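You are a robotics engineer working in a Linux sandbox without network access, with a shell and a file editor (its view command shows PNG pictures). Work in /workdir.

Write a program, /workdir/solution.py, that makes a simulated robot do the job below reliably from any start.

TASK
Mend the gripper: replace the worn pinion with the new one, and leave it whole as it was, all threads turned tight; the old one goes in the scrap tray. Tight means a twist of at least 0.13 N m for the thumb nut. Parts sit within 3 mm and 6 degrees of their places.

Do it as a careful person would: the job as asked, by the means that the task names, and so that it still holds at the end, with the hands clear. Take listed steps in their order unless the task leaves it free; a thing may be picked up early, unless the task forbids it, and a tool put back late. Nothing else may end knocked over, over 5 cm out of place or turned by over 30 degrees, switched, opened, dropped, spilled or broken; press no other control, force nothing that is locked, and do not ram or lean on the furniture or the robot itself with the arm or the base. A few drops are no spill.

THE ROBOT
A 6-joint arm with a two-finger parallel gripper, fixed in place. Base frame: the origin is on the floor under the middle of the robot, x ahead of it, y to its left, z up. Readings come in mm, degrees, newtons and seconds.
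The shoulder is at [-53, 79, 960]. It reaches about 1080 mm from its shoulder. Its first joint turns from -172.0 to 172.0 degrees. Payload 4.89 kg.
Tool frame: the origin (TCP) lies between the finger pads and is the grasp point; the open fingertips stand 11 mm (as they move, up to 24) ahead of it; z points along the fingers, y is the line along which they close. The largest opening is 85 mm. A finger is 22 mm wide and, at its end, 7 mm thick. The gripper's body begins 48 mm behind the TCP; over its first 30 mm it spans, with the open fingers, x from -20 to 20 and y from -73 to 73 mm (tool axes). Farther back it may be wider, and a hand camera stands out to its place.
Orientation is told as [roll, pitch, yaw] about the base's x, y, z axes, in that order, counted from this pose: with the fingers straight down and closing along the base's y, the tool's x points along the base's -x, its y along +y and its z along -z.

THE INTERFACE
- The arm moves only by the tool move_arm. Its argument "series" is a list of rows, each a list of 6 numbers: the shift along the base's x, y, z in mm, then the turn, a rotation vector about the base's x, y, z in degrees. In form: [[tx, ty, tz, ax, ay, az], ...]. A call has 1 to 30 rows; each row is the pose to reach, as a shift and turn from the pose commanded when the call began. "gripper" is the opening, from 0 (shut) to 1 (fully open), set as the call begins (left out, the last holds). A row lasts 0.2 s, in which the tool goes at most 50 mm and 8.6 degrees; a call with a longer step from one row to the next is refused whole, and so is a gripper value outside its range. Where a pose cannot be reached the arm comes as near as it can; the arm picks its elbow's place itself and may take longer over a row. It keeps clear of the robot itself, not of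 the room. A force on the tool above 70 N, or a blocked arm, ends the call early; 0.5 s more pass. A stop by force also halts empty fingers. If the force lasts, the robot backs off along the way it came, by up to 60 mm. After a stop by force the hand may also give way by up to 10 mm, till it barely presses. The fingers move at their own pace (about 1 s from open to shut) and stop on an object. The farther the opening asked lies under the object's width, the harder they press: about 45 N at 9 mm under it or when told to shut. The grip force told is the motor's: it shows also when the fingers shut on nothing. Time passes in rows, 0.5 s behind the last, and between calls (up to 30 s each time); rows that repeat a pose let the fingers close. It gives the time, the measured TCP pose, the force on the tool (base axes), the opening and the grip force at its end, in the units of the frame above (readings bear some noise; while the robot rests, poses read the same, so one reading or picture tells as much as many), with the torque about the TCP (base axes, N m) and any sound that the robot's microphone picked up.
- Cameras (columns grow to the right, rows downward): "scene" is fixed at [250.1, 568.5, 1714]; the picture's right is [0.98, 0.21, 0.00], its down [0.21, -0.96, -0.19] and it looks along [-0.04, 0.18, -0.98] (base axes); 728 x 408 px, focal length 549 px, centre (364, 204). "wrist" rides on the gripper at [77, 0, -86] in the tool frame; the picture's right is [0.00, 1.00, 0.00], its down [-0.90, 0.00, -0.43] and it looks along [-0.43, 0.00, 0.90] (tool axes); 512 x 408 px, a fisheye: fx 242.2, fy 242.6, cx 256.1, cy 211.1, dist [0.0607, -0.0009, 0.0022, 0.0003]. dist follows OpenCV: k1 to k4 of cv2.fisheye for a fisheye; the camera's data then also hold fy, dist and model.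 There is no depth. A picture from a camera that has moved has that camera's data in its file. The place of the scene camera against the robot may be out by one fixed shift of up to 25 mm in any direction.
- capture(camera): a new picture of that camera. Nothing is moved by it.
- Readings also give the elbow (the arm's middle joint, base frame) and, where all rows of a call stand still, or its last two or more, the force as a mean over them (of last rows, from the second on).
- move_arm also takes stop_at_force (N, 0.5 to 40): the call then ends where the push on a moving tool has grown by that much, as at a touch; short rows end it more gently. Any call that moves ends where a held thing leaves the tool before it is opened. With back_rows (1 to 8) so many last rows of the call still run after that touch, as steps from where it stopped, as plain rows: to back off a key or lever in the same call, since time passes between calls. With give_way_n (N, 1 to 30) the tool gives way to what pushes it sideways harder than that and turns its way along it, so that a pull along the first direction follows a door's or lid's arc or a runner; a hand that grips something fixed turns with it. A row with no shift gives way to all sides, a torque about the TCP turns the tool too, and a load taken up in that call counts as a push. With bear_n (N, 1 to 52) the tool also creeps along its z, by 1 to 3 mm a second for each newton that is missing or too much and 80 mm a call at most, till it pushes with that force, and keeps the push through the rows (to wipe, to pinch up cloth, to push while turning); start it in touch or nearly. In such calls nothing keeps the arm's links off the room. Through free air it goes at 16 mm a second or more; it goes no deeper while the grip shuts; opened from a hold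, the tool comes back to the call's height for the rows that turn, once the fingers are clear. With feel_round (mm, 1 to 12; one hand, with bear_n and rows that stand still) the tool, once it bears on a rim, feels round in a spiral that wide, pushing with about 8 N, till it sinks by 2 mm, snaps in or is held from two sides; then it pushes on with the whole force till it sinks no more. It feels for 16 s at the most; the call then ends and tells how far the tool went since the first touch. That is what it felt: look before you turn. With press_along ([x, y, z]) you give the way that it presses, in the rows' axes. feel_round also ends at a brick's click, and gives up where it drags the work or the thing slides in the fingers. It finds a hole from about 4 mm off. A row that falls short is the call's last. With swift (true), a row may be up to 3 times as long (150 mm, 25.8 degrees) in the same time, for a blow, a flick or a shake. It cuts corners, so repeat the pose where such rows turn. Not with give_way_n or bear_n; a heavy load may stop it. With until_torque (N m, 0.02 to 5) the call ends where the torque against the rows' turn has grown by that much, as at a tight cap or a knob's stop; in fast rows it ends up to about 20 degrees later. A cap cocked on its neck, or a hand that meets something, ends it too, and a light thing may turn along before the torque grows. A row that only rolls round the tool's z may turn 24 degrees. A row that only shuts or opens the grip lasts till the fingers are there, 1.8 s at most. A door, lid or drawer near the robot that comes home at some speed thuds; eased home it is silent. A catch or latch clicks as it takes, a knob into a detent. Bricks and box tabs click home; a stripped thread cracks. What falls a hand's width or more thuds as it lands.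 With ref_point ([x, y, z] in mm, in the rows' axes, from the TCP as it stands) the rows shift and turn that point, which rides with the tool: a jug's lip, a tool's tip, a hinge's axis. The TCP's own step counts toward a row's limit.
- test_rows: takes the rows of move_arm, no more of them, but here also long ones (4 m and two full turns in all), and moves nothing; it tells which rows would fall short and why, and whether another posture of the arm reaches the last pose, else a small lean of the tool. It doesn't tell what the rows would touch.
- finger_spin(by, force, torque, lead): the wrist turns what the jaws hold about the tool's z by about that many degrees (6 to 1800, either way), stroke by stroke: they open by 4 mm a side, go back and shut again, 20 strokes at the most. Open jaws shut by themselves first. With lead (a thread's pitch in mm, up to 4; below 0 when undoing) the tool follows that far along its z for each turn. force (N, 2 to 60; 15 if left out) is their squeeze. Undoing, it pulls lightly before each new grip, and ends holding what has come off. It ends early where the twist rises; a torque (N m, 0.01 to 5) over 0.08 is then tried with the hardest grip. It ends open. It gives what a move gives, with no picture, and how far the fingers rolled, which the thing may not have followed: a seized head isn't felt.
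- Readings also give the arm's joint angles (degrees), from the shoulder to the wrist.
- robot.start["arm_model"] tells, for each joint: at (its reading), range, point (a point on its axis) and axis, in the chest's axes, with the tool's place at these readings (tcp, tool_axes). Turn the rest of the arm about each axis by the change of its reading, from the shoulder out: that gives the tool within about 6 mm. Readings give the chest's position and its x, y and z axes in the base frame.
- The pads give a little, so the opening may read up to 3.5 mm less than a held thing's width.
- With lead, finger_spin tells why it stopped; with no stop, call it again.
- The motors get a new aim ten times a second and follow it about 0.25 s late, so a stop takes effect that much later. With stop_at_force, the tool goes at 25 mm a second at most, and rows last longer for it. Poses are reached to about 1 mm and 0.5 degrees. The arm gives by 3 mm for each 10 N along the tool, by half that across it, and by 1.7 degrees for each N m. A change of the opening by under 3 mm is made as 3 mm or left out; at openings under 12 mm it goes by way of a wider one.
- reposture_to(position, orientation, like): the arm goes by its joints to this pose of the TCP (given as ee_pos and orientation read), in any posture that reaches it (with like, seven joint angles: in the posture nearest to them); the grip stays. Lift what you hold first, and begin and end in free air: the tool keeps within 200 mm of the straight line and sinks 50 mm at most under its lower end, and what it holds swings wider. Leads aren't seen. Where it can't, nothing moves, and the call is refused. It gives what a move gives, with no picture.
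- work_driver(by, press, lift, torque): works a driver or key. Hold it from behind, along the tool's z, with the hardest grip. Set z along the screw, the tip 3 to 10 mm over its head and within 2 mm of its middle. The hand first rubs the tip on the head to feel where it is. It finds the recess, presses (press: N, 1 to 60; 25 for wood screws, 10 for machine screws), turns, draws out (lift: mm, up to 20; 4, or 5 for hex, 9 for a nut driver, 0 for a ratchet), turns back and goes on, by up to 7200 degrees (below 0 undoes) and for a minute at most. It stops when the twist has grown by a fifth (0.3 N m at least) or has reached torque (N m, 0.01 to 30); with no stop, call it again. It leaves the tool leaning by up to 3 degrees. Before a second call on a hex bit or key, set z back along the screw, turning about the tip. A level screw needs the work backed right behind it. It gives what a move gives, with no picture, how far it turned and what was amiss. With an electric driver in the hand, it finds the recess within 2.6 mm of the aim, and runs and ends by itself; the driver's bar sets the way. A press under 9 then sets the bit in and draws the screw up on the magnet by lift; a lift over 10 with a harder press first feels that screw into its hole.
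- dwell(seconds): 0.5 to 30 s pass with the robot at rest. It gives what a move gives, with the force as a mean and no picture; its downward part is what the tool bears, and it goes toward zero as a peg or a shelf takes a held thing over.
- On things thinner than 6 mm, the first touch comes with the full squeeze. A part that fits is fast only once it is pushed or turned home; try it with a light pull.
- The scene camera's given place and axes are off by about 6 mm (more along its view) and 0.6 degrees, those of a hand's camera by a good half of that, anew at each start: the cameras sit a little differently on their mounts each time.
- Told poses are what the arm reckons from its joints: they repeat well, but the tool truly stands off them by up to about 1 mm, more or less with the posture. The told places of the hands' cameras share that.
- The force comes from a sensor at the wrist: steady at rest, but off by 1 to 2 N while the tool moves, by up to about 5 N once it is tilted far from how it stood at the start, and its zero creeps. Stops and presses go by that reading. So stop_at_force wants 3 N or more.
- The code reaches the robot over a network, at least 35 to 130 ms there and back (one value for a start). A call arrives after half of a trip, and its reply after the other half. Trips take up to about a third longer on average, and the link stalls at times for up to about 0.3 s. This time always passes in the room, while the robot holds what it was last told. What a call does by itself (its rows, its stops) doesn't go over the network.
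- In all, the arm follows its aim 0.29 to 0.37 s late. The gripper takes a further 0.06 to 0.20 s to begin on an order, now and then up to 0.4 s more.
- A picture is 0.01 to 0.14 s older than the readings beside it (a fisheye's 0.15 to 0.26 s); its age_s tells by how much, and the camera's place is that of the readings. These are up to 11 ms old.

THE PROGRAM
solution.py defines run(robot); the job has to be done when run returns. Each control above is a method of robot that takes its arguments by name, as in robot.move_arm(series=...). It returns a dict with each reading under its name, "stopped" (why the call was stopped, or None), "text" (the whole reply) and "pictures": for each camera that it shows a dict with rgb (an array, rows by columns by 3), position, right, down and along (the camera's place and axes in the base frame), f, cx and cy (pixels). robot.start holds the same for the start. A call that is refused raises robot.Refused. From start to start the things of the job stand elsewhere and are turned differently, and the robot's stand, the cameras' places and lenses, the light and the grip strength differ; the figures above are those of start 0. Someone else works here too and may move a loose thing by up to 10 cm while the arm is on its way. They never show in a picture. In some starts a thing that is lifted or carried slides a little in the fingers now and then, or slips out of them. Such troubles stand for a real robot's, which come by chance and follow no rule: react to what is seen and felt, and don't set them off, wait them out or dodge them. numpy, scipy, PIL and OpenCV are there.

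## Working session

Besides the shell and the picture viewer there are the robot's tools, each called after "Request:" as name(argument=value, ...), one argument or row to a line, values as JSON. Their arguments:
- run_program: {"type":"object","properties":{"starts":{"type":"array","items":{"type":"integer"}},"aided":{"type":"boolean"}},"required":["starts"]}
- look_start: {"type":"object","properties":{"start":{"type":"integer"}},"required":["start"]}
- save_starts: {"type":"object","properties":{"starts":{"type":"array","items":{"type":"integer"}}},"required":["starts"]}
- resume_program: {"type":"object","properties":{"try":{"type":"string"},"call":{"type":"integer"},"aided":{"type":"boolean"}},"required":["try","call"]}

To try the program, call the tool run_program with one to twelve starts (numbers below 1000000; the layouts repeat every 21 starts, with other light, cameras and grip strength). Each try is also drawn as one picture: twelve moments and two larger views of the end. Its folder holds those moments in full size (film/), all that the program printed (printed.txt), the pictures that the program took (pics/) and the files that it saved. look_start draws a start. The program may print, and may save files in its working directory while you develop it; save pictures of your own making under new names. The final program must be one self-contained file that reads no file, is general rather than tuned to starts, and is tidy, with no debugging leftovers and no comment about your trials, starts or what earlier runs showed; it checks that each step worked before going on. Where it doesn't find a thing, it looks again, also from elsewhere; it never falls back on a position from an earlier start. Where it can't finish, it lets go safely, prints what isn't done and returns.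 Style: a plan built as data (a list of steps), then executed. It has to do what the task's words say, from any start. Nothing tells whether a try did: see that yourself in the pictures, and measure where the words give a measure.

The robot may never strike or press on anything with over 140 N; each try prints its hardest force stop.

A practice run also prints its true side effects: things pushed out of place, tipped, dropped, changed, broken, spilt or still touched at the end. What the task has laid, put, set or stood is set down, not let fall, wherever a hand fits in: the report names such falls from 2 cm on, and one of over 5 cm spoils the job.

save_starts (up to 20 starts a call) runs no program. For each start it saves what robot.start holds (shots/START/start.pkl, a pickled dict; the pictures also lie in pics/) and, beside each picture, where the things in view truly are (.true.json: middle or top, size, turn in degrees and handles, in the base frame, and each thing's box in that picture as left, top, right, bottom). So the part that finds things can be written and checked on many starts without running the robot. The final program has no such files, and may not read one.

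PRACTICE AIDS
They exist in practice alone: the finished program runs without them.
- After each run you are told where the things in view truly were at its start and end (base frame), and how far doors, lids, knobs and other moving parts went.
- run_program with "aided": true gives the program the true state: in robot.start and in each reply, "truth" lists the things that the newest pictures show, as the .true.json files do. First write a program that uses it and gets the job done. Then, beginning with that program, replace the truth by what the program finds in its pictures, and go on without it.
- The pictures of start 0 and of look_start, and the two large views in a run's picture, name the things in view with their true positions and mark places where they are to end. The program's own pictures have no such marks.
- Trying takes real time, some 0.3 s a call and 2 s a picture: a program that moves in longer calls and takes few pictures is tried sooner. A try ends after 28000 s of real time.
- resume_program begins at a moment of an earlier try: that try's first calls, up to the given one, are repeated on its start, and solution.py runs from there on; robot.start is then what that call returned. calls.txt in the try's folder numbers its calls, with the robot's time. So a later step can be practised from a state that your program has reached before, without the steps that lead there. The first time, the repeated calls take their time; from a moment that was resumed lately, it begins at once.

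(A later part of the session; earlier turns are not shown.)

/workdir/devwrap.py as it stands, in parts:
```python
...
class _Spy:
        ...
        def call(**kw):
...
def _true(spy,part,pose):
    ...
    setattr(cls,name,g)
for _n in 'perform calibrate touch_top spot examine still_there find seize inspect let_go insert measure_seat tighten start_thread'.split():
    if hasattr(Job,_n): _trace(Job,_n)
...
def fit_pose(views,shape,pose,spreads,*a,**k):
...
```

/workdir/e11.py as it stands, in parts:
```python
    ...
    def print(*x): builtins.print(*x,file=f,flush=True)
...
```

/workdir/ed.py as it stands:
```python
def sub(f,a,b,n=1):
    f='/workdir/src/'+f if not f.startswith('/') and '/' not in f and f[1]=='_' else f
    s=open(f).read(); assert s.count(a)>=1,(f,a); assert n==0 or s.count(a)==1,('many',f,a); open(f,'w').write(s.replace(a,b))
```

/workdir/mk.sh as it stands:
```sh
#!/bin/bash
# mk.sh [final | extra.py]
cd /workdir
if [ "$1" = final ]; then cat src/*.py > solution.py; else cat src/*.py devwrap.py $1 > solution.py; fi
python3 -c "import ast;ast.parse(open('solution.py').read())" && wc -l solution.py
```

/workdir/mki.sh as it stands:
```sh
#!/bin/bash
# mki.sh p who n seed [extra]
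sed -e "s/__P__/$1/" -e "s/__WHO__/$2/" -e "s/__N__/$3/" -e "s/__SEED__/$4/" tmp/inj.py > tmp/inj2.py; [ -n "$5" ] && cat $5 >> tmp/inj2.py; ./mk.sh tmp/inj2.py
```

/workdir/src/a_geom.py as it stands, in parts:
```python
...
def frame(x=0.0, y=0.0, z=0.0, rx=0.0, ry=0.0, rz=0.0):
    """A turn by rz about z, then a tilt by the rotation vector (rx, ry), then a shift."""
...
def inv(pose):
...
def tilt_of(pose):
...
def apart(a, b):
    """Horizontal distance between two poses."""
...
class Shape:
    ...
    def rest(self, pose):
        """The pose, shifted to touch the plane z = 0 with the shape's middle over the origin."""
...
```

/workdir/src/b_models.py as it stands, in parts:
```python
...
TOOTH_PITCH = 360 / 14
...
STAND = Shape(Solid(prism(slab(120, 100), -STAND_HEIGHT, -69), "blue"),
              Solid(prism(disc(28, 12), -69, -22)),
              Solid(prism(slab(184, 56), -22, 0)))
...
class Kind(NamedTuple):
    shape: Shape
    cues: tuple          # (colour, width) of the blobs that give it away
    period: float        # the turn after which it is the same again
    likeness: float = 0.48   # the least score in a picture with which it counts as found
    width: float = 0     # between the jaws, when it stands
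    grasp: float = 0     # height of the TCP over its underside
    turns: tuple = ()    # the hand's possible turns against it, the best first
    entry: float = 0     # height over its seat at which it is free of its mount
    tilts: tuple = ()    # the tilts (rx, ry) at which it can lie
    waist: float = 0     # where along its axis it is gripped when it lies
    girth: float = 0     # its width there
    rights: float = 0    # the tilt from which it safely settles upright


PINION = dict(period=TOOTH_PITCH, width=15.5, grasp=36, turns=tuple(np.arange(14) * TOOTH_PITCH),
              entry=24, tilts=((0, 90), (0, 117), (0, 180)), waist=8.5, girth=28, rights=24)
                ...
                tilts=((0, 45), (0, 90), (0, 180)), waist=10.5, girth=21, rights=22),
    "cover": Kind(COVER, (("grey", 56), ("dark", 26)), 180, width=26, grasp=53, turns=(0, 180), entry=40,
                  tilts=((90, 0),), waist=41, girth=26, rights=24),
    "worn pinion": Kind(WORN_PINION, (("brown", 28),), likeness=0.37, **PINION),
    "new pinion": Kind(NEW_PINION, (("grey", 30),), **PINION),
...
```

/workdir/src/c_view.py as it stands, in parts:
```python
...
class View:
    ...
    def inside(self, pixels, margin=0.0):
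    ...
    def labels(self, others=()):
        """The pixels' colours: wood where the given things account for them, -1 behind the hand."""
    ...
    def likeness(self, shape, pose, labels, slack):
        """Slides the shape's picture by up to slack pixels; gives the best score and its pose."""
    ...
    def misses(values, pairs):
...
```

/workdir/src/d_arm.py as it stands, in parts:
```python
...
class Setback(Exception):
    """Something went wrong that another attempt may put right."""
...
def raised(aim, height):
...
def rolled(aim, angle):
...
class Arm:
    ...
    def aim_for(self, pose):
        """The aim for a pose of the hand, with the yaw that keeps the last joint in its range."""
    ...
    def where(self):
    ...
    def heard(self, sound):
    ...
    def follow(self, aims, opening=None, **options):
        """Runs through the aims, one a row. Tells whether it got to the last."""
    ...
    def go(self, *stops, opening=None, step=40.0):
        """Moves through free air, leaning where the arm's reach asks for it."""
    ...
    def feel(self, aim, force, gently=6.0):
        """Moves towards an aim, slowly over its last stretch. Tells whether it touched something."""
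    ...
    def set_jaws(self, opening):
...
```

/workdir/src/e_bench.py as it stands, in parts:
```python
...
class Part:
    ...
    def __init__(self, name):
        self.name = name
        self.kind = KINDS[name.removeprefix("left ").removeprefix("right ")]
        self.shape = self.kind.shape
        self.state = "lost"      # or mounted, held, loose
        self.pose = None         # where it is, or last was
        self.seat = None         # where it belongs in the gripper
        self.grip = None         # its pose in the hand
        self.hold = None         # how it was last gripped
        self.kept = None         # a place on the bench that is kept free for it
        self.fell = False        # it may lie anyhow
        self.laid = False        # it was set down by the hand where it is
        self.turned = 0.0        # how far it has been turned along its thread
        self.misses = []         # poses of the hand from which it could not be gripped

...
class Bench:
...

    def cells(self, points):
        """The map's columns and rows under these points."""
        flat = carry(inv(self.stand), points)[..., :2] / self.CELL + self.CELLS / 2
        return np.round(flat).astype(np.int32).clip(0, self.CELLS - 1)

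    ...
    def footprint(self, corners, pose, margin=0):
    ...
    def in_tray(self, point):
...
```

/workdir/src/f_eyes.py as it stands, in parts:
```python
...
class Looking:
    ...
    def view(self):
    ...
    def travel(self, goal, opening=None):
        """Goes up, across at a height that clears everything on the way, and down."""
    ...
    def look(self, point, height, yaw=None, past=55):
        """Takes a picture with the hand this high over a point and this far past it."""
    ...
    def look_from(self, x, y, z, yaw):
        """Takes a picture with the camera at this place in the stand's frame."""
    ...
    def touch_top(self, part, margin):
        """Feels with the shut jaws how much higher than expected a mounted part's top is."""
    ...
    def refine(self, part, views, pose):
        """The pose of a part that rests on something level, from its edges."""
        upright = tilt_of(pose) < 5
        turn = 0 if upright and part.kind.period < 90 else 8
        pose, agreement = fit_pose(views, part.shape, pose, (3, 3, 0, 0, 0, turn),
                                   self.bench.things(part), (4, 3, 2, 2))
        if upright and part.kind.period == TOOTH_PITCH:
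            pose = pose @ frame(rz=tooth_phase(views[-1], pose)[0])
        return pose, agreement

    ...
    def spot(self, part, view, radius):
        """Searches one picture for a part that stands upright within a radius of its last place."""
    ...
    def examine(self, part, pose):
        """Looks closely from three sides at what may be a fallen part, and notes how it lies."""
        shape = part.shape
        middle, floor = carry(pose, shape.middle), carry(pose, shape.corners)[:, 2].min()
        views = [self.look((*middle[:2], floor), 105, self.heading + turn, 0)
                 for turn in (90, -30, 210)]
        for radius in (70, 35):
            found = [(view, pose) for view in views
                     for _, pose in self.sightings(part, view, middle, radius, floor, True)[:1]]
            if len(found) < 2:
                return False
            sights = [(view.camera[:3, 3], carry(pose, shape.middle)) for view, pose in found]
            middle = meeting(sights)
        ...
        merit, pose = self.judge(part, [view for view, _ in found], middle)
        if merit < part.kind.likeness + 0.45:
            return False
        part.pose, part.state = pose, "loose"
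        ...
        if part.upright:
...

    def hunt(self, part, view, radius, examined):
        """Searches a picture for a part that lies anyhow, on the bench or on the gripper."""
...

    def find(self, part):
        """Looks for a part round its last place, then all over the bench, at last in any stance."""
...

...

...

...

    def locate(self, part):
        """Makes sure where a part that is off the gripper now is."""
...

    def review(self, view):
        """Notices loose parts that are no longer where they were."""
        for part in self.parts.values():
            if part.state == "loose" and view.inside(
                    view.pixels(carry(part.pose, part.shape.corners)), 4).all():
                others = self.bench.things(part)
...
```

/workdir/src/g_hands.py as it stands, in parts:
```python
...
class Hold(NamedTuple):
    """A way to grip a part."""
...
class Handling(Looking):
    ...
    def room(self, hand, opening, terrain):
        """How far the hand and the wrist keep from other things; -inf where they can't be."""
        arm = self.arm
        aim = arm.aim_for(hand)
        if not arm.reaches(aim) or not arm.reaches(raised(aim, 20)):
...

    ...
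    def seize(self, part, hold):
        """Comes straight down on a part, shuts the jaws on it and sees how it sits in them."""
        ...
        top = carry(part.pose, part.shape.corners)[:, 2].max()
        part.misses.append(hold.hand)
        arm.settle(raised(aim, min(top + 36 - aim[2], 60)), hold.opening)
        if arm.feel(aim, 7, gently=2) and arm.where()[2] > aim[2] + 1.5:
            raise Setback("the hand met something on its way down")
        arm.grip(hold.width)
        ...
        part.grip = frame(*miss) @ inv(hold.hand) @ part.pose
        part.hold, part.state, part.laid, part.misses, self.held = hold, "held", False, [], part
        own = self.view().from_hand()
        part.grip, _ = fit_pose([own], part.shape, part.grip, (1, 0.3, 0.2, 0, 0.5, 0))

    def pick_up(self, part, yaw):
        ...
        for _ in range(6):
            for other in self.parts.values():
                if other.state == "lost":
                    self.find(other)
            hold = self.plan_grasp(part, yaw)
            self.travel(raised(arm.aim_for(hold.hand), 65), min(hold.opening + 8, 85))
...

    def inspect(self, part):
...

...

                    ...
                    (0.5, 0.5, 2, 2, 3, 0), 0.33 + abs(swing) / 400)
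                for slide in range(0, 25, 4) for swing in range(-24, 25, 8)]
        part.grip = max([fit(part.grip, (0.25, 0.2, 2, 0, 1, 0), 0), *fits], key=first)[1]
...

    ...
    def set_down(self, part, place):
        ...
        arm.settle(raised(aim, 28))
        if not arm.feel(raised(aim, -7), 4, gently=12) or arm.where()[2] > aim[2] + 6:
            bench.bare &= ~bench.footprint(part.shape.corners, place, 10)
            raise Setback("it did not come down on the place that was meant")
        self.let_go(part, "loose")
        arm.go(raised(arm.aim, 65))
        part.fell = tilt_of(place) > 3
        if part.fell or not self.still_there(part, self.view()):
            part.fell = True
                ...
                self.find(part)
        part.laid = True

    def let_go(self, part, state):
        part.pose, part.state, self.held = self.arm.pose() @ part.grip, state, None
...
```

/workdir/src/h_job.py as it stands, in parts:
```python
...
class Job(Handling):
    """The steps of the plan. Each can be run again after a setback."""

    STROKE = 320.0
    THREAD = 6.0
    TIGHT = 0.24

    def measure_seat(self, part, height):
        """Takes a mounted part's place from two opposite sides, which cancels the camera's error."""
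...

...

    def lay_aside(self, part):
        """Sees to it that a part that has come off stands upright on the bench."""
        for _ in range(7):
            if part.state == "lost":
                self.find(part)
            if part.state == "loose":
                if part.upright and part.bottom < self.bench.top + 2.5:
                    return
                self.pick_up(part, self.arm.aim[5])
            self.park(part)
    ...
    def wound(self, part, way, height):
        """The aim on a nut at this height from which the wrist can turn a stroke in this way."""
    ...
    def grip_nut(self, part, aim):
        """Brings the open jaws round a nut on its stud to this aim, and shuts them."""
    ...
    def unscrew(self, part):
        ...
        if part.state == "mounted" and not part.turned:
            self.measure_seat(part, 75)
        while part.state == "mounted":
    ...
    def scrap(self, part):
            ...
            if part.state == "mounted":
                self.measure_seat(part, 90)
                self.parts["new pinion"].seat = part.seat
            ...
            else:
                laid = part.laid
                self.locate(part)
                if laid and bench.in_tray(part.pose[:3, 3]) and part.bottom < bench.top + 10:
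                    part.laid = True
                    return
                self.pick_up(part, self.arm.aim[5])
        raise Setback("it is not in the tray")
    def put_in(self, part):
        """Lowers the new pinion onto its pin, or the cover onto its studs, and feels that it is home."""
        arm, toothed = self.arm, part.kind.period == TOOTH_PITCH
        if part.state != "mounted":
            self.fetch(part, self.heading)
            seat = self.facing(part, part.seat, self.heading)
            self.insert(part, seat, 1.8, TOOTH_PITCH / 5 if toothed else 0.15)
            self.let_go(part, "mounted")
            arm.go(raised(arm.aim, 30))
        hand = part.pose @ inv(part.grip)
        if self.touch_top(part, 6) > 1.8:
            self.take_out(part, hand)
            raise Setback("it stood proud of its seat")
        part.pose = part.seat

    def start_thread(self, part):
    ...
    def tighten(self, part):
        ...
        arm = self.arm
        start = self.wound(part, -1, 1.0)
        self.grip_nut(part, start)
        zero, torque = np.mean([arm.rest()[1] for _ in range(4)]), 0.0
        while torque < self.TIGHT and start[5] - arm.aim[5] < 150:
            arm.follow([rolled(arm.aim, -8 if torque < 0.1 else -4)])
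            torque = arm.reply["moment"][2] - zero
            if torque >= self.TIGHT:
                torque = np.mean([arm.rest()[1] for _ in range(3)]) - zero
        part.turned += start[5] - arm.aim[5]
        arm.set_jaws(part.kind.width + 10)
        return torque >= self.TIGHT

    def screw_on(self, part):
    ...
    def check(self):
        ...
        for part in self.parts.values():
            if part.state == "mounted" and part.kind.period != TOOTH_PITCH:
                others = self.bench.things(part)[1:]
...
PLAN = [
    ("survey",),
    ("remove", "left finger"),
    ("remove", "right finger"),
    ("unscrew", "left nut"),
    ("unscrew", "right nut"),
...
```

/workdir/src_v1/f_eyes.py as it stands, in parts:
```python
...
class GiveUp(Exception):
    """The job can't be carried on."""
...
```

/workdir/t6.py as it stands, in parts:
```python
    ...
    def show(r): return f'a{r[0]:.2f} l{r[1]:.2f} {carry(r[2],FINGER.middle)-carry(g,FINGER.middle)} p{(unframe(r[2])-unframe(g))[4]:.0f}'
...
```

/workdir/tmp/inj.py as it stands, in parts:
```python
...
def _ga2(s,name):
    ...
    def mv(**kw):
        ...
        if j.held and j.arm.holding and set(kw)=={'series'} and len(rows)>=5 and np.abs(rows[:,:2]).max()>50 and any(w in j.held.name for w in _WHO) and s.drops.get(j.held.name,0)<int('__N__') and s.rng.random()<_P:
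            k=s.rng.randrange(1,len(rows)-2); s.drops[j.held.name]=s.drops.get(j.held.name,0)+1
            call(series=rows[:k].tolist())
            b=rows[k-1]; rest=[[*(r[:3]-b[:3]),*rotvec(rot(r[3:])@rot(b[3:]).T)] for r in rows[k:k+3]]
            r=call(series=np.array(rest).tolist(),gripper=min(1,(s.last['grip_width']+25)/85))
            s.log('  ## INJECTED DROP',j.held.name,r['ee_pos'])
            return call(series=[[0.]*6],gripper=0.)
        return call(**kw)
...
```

View /workdir/tmp/v.png

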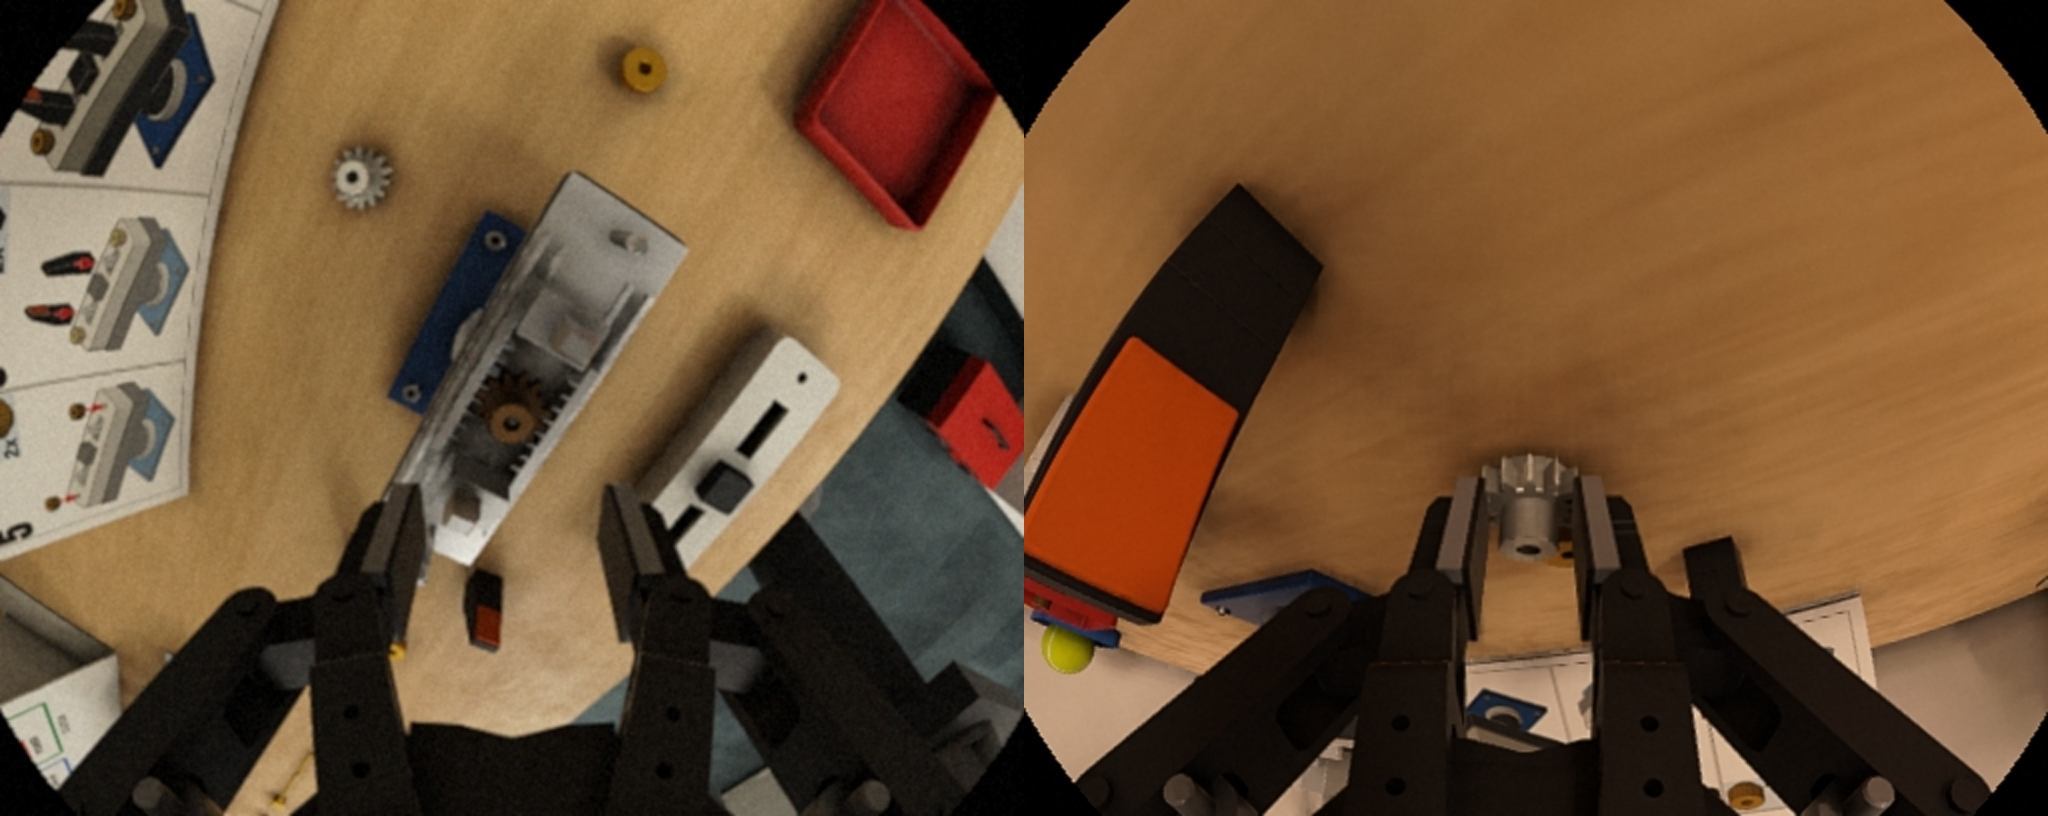

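```bash
cd /workdir; python3 - <<'E'
from ed import sub
s=open('src/f_eyes.py').read()
a=s.index('    def find(self, part):'); b=s.index('    def locate(self, part):')
s=s[:a]+'''    def in_seat(self, part, heights=(0,)):
        """Looks for a part in or over its seat from opposite sides, which cancels camera errors."""
        views = []
        for turn in (180, 0):
            hand = part.seat @ frame(z=part.kind.grasp + 52, rz=turn)
            self.travel(self.arm.aim_for(hand), part.kind.width + 25)
            views.append(self.view())
        self.review(views[-1])
        agreement, pose = max((fit_pose(views, part.shape, frame(z=z) @ part.seat,
                                        (1, 1, 0, 0, 0, 0), (), (3, 2, 2))[::-1] for z in heights),
                              key=first)
        if agreement < 0.42 or apart(pose, part.seat) > 3:
            return False
        part.pose = pose
        return True

    def search(self, part):
        """Looks for a part round its last place, then all over the bench, at last in any stance."""
        part.state = "lost"
        place, examined = (*part.pose[:2, 3], self.bench.top), []
        pin_bare = all(self.parts[name].state != "mounted" for name in ("worn pinion", "new pinion"))

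        def views():
            for height, yaw in ((170, None), (230, self.heading + 90), (200, self.heading)):
                yield self.look(place, height, yaw), 260
            for post in ((-220, -150, 305, 90), (0, -230, 260, 90), (220, -150, 305, 90),
                         (160, 20, 240, 150), (0, 60, 260, -50), (-160, 20, 240, 30)):
                yield self.look_from(*post), 800

        if part.fell and part.toothed and pin_bare and self.in_seat(part, range(0, 15, 2)):
            part.state = "loose"
            return True
        return (not part.fell and any(self.spot(part, *view) for view in views())
                or any(self.hunt(part, *view, examined) for view in views()))

    def find(self, part):
        if not self.search(part):
            raise GiveUp(f"the {part.name} was not found")

    def still_there(self, part, view):
        """Checks a loose part against a picture; the pose of one that stands is brought up to date."""
        score, pose = view.likeness(part.shape, part.pose, view.labels(self.bench.things(part)), 6)
        if part.fell:
            there = score > 0.7 * part.kind.likeness or part.bottom > self.bench.top + 40
        else:
            pose, agreement = self.refine(part, [view], pose)
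            there = score > part.kind.likeness and agreement > 0.4
            part.pose = pose if there else part.pose
        part.state = "loose" if there else "lost"
        return there

'''+s[b:]
open('src/f_eyes.py','w').write(s)
sub('f_eyes.py','''            if part.state == "loose" and view.inside(
''','''            if part.state == "loose" and not part.fell and view.inside(
''')
sub('f_eyes.py','upright and part.kind.period == TOOTH_PITCH','upright and part.toothed')
sub('f_eyes.py','''        if merit < part.kind.likeness + 0.45:''','''        if merit < part.kind.merit:''')
sub('b_models.py','''    width: float = 0 ''','''    merit: float = 0.95      # the same for close pictures, with the agreement of the edges added
    width: float = 0 ''')
sub('b_models.py','180, width=26, grasp=53','180, merit=1.3, width=26, grasp=53')
sub('b_models.py','likeness=0.37, **PINION','likeness=0.37, merit=0.85, **PINION')
sub('e_bench.py','''        self.shape = self.kind.shape
''','''        self.shape, self.toothed = self.kind.shape, self.kind.period == TOOTH_PITCH
''')
sub('e_bench.py','# or mounted, held, loose','# or missing, mounted, held, loose')
sub('e_bench.py','''    def cells(self, points):''','''    def others(self, part):
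        """The things to tell a part from. A cover that fell may lie where the gearbox would show."""
        things = self.things(part)
        return [(STAND, self.stand), *things[1:]] if part.name == "cover" and part.fell else things

    def cells(self, points):''')
s=open('src/f_eyes.py').read().replace('bench.things(part)','bench.others(part)'); open('src/f_eyes.py','w').write(s)
sub('g_hands.py','''            for other in self.parts.values():
                if other.state == "lost":
                    self.find(other)
''','''            if part.state != "loose":
                self.find(part)
            for other in self.parts.values():
                if other.state == "lost" and not self.search(other):
                    other.state = "missing"
''')
sub('g_hands.py','''        part.misses.append(hold.hand)
''','''        part.misses.append(hold.hand)
        if part.fell:
            part.state = "lost"
''')
sub('g_hands.py','''        part.hold, part.state, part.laid, part.misses, self.held = hold, "held", False, [], part
''','''        part.hold, part.state, part.misses, self.held = hold, "held", [], part
        part.fell = part.laid = False
''')
sub('g_hands.py','range(0, 25, 4) for swing','range(0, 29, 4) for swing')
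sub('g_hands.py','''        if not arm.feel(raised(aim, -7), 4, gently=12) or arm.where()[2] > aim[2] + 6:
            bench.bare &= ~bench.footprint(part.shape.corners, place, 10)
            raise Setback("it did not come down on the place that was meant")
        self.let_go(part, "loose")
        arm.go(raised(arm.aim, 65))
        part.fell = tilt_of(place) > 3
''','''        touched = arm.feel(raised(aim, -25), 4, gently=30)
        amiss = abs(arm.where()[2] - aim[2]) > 6
        if not touched or amiss and not part.misses:
            part.misses.append(arm.pose())
            bench.bare &= ~bench.footprint(part.shape.corners, place, 10)
            raise Setback("it did not come down on the place that was meant")
        self.let_go(part, "loose")
        arm.go(raised(arm.aim, 65))
        part.fell, part.misses = amiss or tilt_of(place) > 3, []
''')
sub('g_hands.py','''        part.laid = True

''','''
''')
sub('g_hands.py','''        part.fell, part.misses = amiss or tilt_of(place) > 3, []
''','''        part.fell, part.laid, part.misses = amiss or tilt_of(place) > 3, True, []
''')
s=open('src/h_job.py').read()
a=s.index('    def measure_seat(self'); b=s.index('    def lay_aside(self')
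s=s[:a]+'''    def measure_seat(self, part):
        if not self.in_seat(part):
            raise Setback("it is not to be seen in its seat")
        part.seat = part.pose

    def take_out(self, part):
        """Grips a mounted part and draws it straight out of its seat."""
        arm = self.arm
        hold = Hold(part.pose @ frame(z=part.kind.grasp, rz=part.kind.turns[0]), part.kind.width)
        self.travel(raised(arm.aim_for(hold.hand), 65), hold.opening)
        self.review(self.view())
        self.seize(part, hold)
        arm.go(raised(arm.aim, part.kind.entry + 6), step=5)

'''+s[b:]
open('src/h_job.py','w').write(s)
sub('h_job.py','self.measure_seat(part, 75)','self.measure_seat(part)')
sub('h_job.py','self.measure_seat(part, 90)','self.measure_seat(part)')
sub('h_job.py','''            if part.state == "lost":
                self.find(part)
            if part.state == "loose":
                if part.upright and part.bottom < self.bench.top + 2.5:
                    return
''','''            if part.state not in ("loose", "held"):
                self.find(part)
            if part.state == "loose":
                if part.upright and part.bottom < self.bench.top + 2.5:
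                    return
''')
sub('h_job.py','''                laid = part.laid
                self.locate(part)
                if laid and bench.in_tray(part.pose[:3, 3]) and part.bottom < bench.top + 10:
                    part.laid = True
                    return
''','''                self.locate(part)
                if part.laid and bench.in_tray(part.pose[:3, 3]) and part.bottom < bench.top + 10:
                    return
''')
sub('h_job.py','''        arm, toothed = self.arm, part.kind.period == TOOTH_PITCH
''','''        arm = self.arm
''')
sub('h_job.py','if toothed else','if part.toothed else')
sub('h_job.py','''        hand = part.pose @ inv(part.grip)
        if self.touch_top(part, 6) > 1.8:
            self.take_out(part, hand)
            raise Setback("it stood proud of its seat")
        part.pose = part.seat
''','''        excess = self.touch_top(part, 6)
        part.pose = frame(z=excess) @ part.seat
        if excess > 1.8:
            self.take_out(part)
            raise Setback("it stood proud of its seat")
''')
sub('h_job.py','part.kind.period != TOOTH_PITCH','not part.toothed')
sub('/workdir/devwrap.py','measure_seat tighten','in_seat tighten')
sub('/workdir/tmp/inj.py',"rest=[[*(r[:3]-b[:3]),","rest=[[*(r[:2]-b[:2]),max(0,r[2]-b[2]),")
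sub('/workdir/tmp/inj.py',"k=s.rng.randrange(1,len(rows)-2);","k=s.rng.randrange(2,len(rows)-1);")
sub('/workdir/tmp/inj.py',"            return call(series=[[0.]*6],gripper=0.)","            call(series=[[0,0,30,0,0,0]]); return call(series=[[0.]*6],gripper=0.)")
E
cat > tmp/x4.py <<'E'
def breakaway(self,part):
    arm=self.arm
    if not part.turned and part.state=='mounted' and not getattr(self,'_m',0): self.measure_seat(part); self._m=1
    self.grip_nut(part,self.wound(part,1,1.0)); z=np.mean([arm.rest()[1] for _ in range(4)]); out=[]
    for k in range(14):
        arm.follow([rolled(arm.aim,3)]); a=arm.reply['moment'][2]-z; b=np.mean([arm.rest()[1] for _ in range(2)])-z; out.append(f'{a:.2f}/{b:.2f}')
    self.view(); print('undo',*out,_true(self.robot,part,part.pose)); arm.set_jaws(31)
def retight(self,part):
    arm=self.arm
    self.grip_nut(part,self.wound(part,-1,1.0)); z=np.mean([arm.rest()[1] for _ in range(4)]); out=[]
    for k in range(26):
        arm.follow([rolled(arm.aim,-4)]); a=arm.reply['moment'][2]-z; b=np.mean([arm.rest()[1] for _ in range(2)])-z; out.append(f'{a:.2f}/{b:.2f}')
        if k%3==2: self.view(); out.append('['+_true(self.robot,part,part.pose).split('] y')[-1].split()[0]+']')
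        if b>self.LIM or arm.heard('crack'): break
    self.view(); print('do',*out,arm.reply.get('heard'),_true(self.robot,part,part.pose)); arm.set_jaws(31)
def more(self): self.LIM+=.25
Job.breakaway=breakaway; Job.retight=retight; Job.LIM=.2; Job.more=more
PLAN[1:]=[('remove','left finger')]+[('breakaway','left nut'),('retight','left nut'),('more',)]*2+[('breakaway','left nut')]
E
./mk.sh tmp/x4.py
```

```text
1851 solution.py
```

Request:
run_program(
  starts=[0,3],
  aided=true,
)

```text
start 0: the program ran to its end; ended at 417 s after 381 calls; force stops 0; side effects: none; picture: runs/022_start0/film.png
truly, at the start (base frame, mm): new pinion middle [141.0, 609.0, 751.0], turned 129.0 degrees; gear cover middle [210.0, 770.0, 835.0], turned 0.0 degrees; toothed slide middle [219.0, 775.0, 835.0], turned -180.0 degrees; thumb nut middle [132.0, 770.0, 850.0], turned 0.0 degrees; gripper finger middle [171.0, 770.0, 876.0], turned 0.0 degrees; thumb nut middle [288.0, 770.0, 850.0], turned 0.0 degrees; gripper finger middle [249.0, 770.0, 876.0], turned -180.0 degrees; scrap tray top [353.0, 766.0, 744.0], turned 94.0 degrees
truly, at the end (base frame, mm): new pinion middle [141.0, 609.0, 751.0], turned 129.0 degrees; gear cover middle [210.0, 770.0, 835.0], turned 0.0 degrees; toothed slide middle [201.0, 765.0, 835.0], turned 0.0 degrees; thumb nut middle [132.0, 770.0, 850.0], turned -23.0 degrees; gripper finger middle [71.0, 670.0, 773.0], turned 0.0 degrees; thumb nut middle [288.0, 770.0, 850.0], turned 0.0 degrees; gripper finger middle [249.0, 770.0, 876.0], turned -180.0 degrees; scrap tray top [353.0, 766.0, 744.0], turned 94.0 degrees; scrap tray middle [353.0, 766.0, 752.0], turned 94.0 degrees; leaflet middle [96.0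, 1033.0, 873.0], turned 16.0 degrees
undo -0.06/-0.01 -0.04/-0.00 -0.05/-0.02 -0.03/-0.00 -0.03/-0.01 -0.02/-0.01 -0.02/-0.01 -0.01/0.00 -0.03/0.00 -0.02/-0.02 -0.01/0.01 -0.01/-0.00 -0.01/0.01 -0.02/0.00 err [0.36 0.04 0.27] dyaw 0.0 true [132. 770. 850.] y42.0 t0 est t0
do -0.01/0.00 0.00/0.00 -0.01/-0.01 [28.0] 0.00/0.00 -0.02/-0.01 -0.01/0.00 [15.0] 0.02/0.02 0.02/0.03 0.07/0.02 [2.0] 0.08/0.03 0.14/0.05 0.15/0.07 [-11.0] 0.25/0.10 0.31/0.17 0.40/0.17 [-24.0] 0.51/0.23 None err [0.36 0.04 0.27] dyaw 0.0 true [132. 770. 850.] y-28.0 t0 est t0
undo -0.29/-0.01 -0.25/-0.06 -0.20/-0.01 -0.14/0.00 -0.03/0.02 -0.03/0.05 0.00/0.05 0.00/0.06 0.03/0.07 0.04/0.06 0.05/0.07 0.07/0.09 0.06/0.09 0.05/0.06 err [0.36 0.04 0.27] dyaw 0.0 true [132. 770. 850.] y18.0 t0 est t0
do 0.04/0.02 0.03/0.01 0.05/0.02 [6.0] 0.08/0.03 0.08/0.03 0.07/-0.01 [-5.0] 0.06/-0.04 -0.07/-0.08 0.14/-0.02 [-5.0] 0.15/0.05 0.19/0.08 0.27/0.10 [-15.0] 0.33/0.13 0.39/0.16 0.45/0.20 [-25.0] 0.51/0.23 0.60/0.29 0.50/0.23 [-32.0] 0.48/0.23 0.20/0.13 0.35/0.17 [-33.0] 0.30/0.12 0.23/0.08 0.15/-0.02 [-34.0] 0.08/-0.06 0.02/-0.11 None err [0.36 0.04 0.27] dyaw 0.0 true [132. 770. 850.] y-33.0 t0 est t0
undo -0.29/-0.07 -0.25/0.00 -0.14/0.04 -0.12/0.04 -0.13/0.08 -0.06/0.11 -0.01/0.18 0.03/0.23 0.15/0.32 -0.02/0.09 -0.27/-0.02 -0.38/-0.10 -0.36/-0.10 -0.31/-0.10 err [0.36 0.04 0.27] dyaw 0.0 true [132. 770. 850.] y-24.0 t0 est t0
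The gripper is mended, and the worn pinion lies in the scrap tray.
clock 417.0

start 3: the program ran to its end; ended at 463 s after 417 calls; force stops 0; side effects: none; picture: runs/022_start3/film.png
truly, at the start (base frame, mm): new pinion middle [70.0, 689.0, 751.0], turned -178.0 degrees; gear cover middle [210.0, 820.0, 835.0], turned 0.0 degrees; thumb nut middle [132.0, 820.0, 850.0], turned 0.0 degrees; gripper finger middle [171.0, 820.0, 876.0], turned 0.0 degrees; thumb nut middle [288.0, 820.0, 850.0], turned 0.0 degrees; gripper finger middle [249.0, 820.0, 876.0], turned -180.0 degrees; scrap tray top [372.0, 804.0, 744.0], turned -158.0 degrees
truly, at the end (base frame, mm): new pinion middle [70.0, 689.0, 751.0], turned -178.0 degrees; gear cover middle [210.0, 820.0, 835.0], turned 0.0 degrees; toothed slide middle [201.0, 815.0, 835.0], turned 0.0 degrees; thumb nut middle [132.0, 820.0, 850.0], turned -22.0 degrees; gripper finger middle [50.0, 900.0, 773.0], turned 0.0 degrees; gripper finger middle [249.0, 820.0, 876.0], turned -180.0 degrees; scrap tray top [372.0, 804.0, 744.0], turned -158.0 degrees; scrap tray middle [372.0, 804.0, 752.0], turned -158.0 degrees; leaflet middle [277.0, 1071.0, 873.0], turned -3.0 degrees; tennis ball middle [562.0, 777.0, 777.0], turned 23.0 degrees; blue dish middle [562.0, 777.0, 751.0], turned 23.0 degrees
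undo -0.10/-0.05 -0.09/-0.06 -0.09/-0.06 -0.09/-0.07 -0.07/-0.06 -0.07/-0.05 -0.06/-0.06 -0.05/-0.04 -0.06/-0.03 -0.05/-0.05 -0.06/-0.05 -0.05/-0.04 -0.06/-0.05 -0.06/-0.03 err [-0.49 -0.04  0.17] dyaw 0.1 true [132. 820. 850.] y41.0 t0 est t0
do 0.01/-0.00 -0.00/-0.01 -0.00/-0.00 [22.0] -0.00/-0.01 0.01/-0.01 0.02/-0.00 [10.0] 0.03/0.01 0.05/0.02 0.07/0.02 [-2.0] 0.11/0.03 0.17/0.04 0.24/0.07 [-14.0] 0.30/0.10 0.35/0.14 0.41/0.18 [-23.0] 0.43/0.18 0.35/0.19 0.34/0.14 [-27.0] 0.29/0.12 0.23/0.08 0.16/0.03 [-28.0] 0.12/-0.03 0.07/-0.05 -0.01/-0.10 [-27.0] -0.08/-0.18 0.06/-0.02 None err [-0.49 -0.04  0.17] dyaw 0.1 true [132. 820. 850.] y-27.0 t0 est t0
undo -0.24/-0.08 -0.18/-0.03 -0.20/-0.01 -0.10/0.02 -0.10/0.07 -0.09/0.05 -0.03/0.10 0.02/0.16 0.04/0.16 0.10/0.22 0.14/0.25 0.06/0.18 -0.15/0.02 -0.26/-0.04 err [-0.49 -0.04  0.17] dyaw 0.1 true [132. 820. 850.] y-22.0 t0 est t0
do 0.06/-0.01 0.20/0.12 0.47/0.27 [-21.0] 0.52/0.30 0.52/0.32 0.47/0.28 [-26.0] 0.44/0.25 0.34/0.28 0.34/0.20 [-27.0] 0.27/0.15 0.20/0.10 0.15/0.04 [-27.0] 0.10/0.02 -0.01/-0.04 0.27/0.17 [-27.0] 0.53/0.32 0.51/0.30 0.42/0.27 [-29.0] 0.42/0.25 0.38/0.23 0.23/0.17 [-29.0] 0.27/0.15 0.20/0.09 0.14/0.06 [-29.0] 0.07/0.01 0.01/-0.04 None err [-0.49 -0.04  0.17] dyaw 0.1 true [132. 820. 850.] y-29.0 t0 est t0
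undo -0.26/-0.09 -0.23/-0.02 -0.18/-0.03 -0.15/0.02 -0.14/0.03 -0.07/0.07 -0.03/0.12 -0.00/0.13 0.04/0.12 0.10/0.20 0.10/0.16 -0.14/0.01 -0.29/-0.09 -0.26/-0.07 err [-0.49 -0.04  0.17] dyaw 0.1 true [132. 820. 850.] y-22.0 t0 est t0
The gripper is mended, and the worn pinion lies in the scrap tray.
clock 463.3
```

```bash
cd /workdir; python3 - <<'E'
from ed import sub
sub('h_job.py','''        zero, torque = np.mean([arm.rest()[1] for _ in range(4)]), 0.0
        while torque < self.TIGHT and start[5] - arm.aim[5] < 150:
            arm.follow([rolled(arm.aim, -8 if torque < 0.1 else -4)])
            torque = arm.reply["moment"][2] - zero
            if torque >= self.TIGHT:
                torque = np.mean([arm.rest()[1] for _ in range(3)]) - zero
        part.turned += start[5] - arm.aim[5]
        arm.set_jaws(part.kind.width + 10)
        return torque >= self.TIGHT
''','''        twists = [0.0, 0.0]
        while sorted(twists)[-2] < self.FIRM and start[5] - arm.aim[5] < 150:
            arm.follow([rolled(arm.aim, -8 if max(twists) < 0.1 else -4)])
            twists.append(arm.reply["moment"][2] - zero)
        part.turned += start[5] - arm.aim[5]
        arm.set_jaws(part.kind.width + 10)
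        return sorted(twists)[-2] >= self.TIGHT
''')
sub('h_job.py','''        start = self.wound(part, -1, 1.0)
''','''        start = self.wound(part, -1, 1.0)
        zero = np.mean([arm.rest()[1] for _ in range(3)])
''')
sub('h_job.py','''    STROKE = 320.0
    THREAD = 6.0
    TIGHT = 0.24
''','''    STROKE = 320.0   # what the wrist turns between two grips
    THREAD = 6.0     # the turns that a nut makes on its stud, and the mm that it goes
    FIRM = 0.3       # the twist that is aimed at, in N m
    TIGHT = 0.2      # the least twist that is accepted: 0.13 N m and the sensor's doubt
''')
E
./mki.sh 0.4 finger,nut,pinion,cover 1 b
```

```text
1855 solution.py
```

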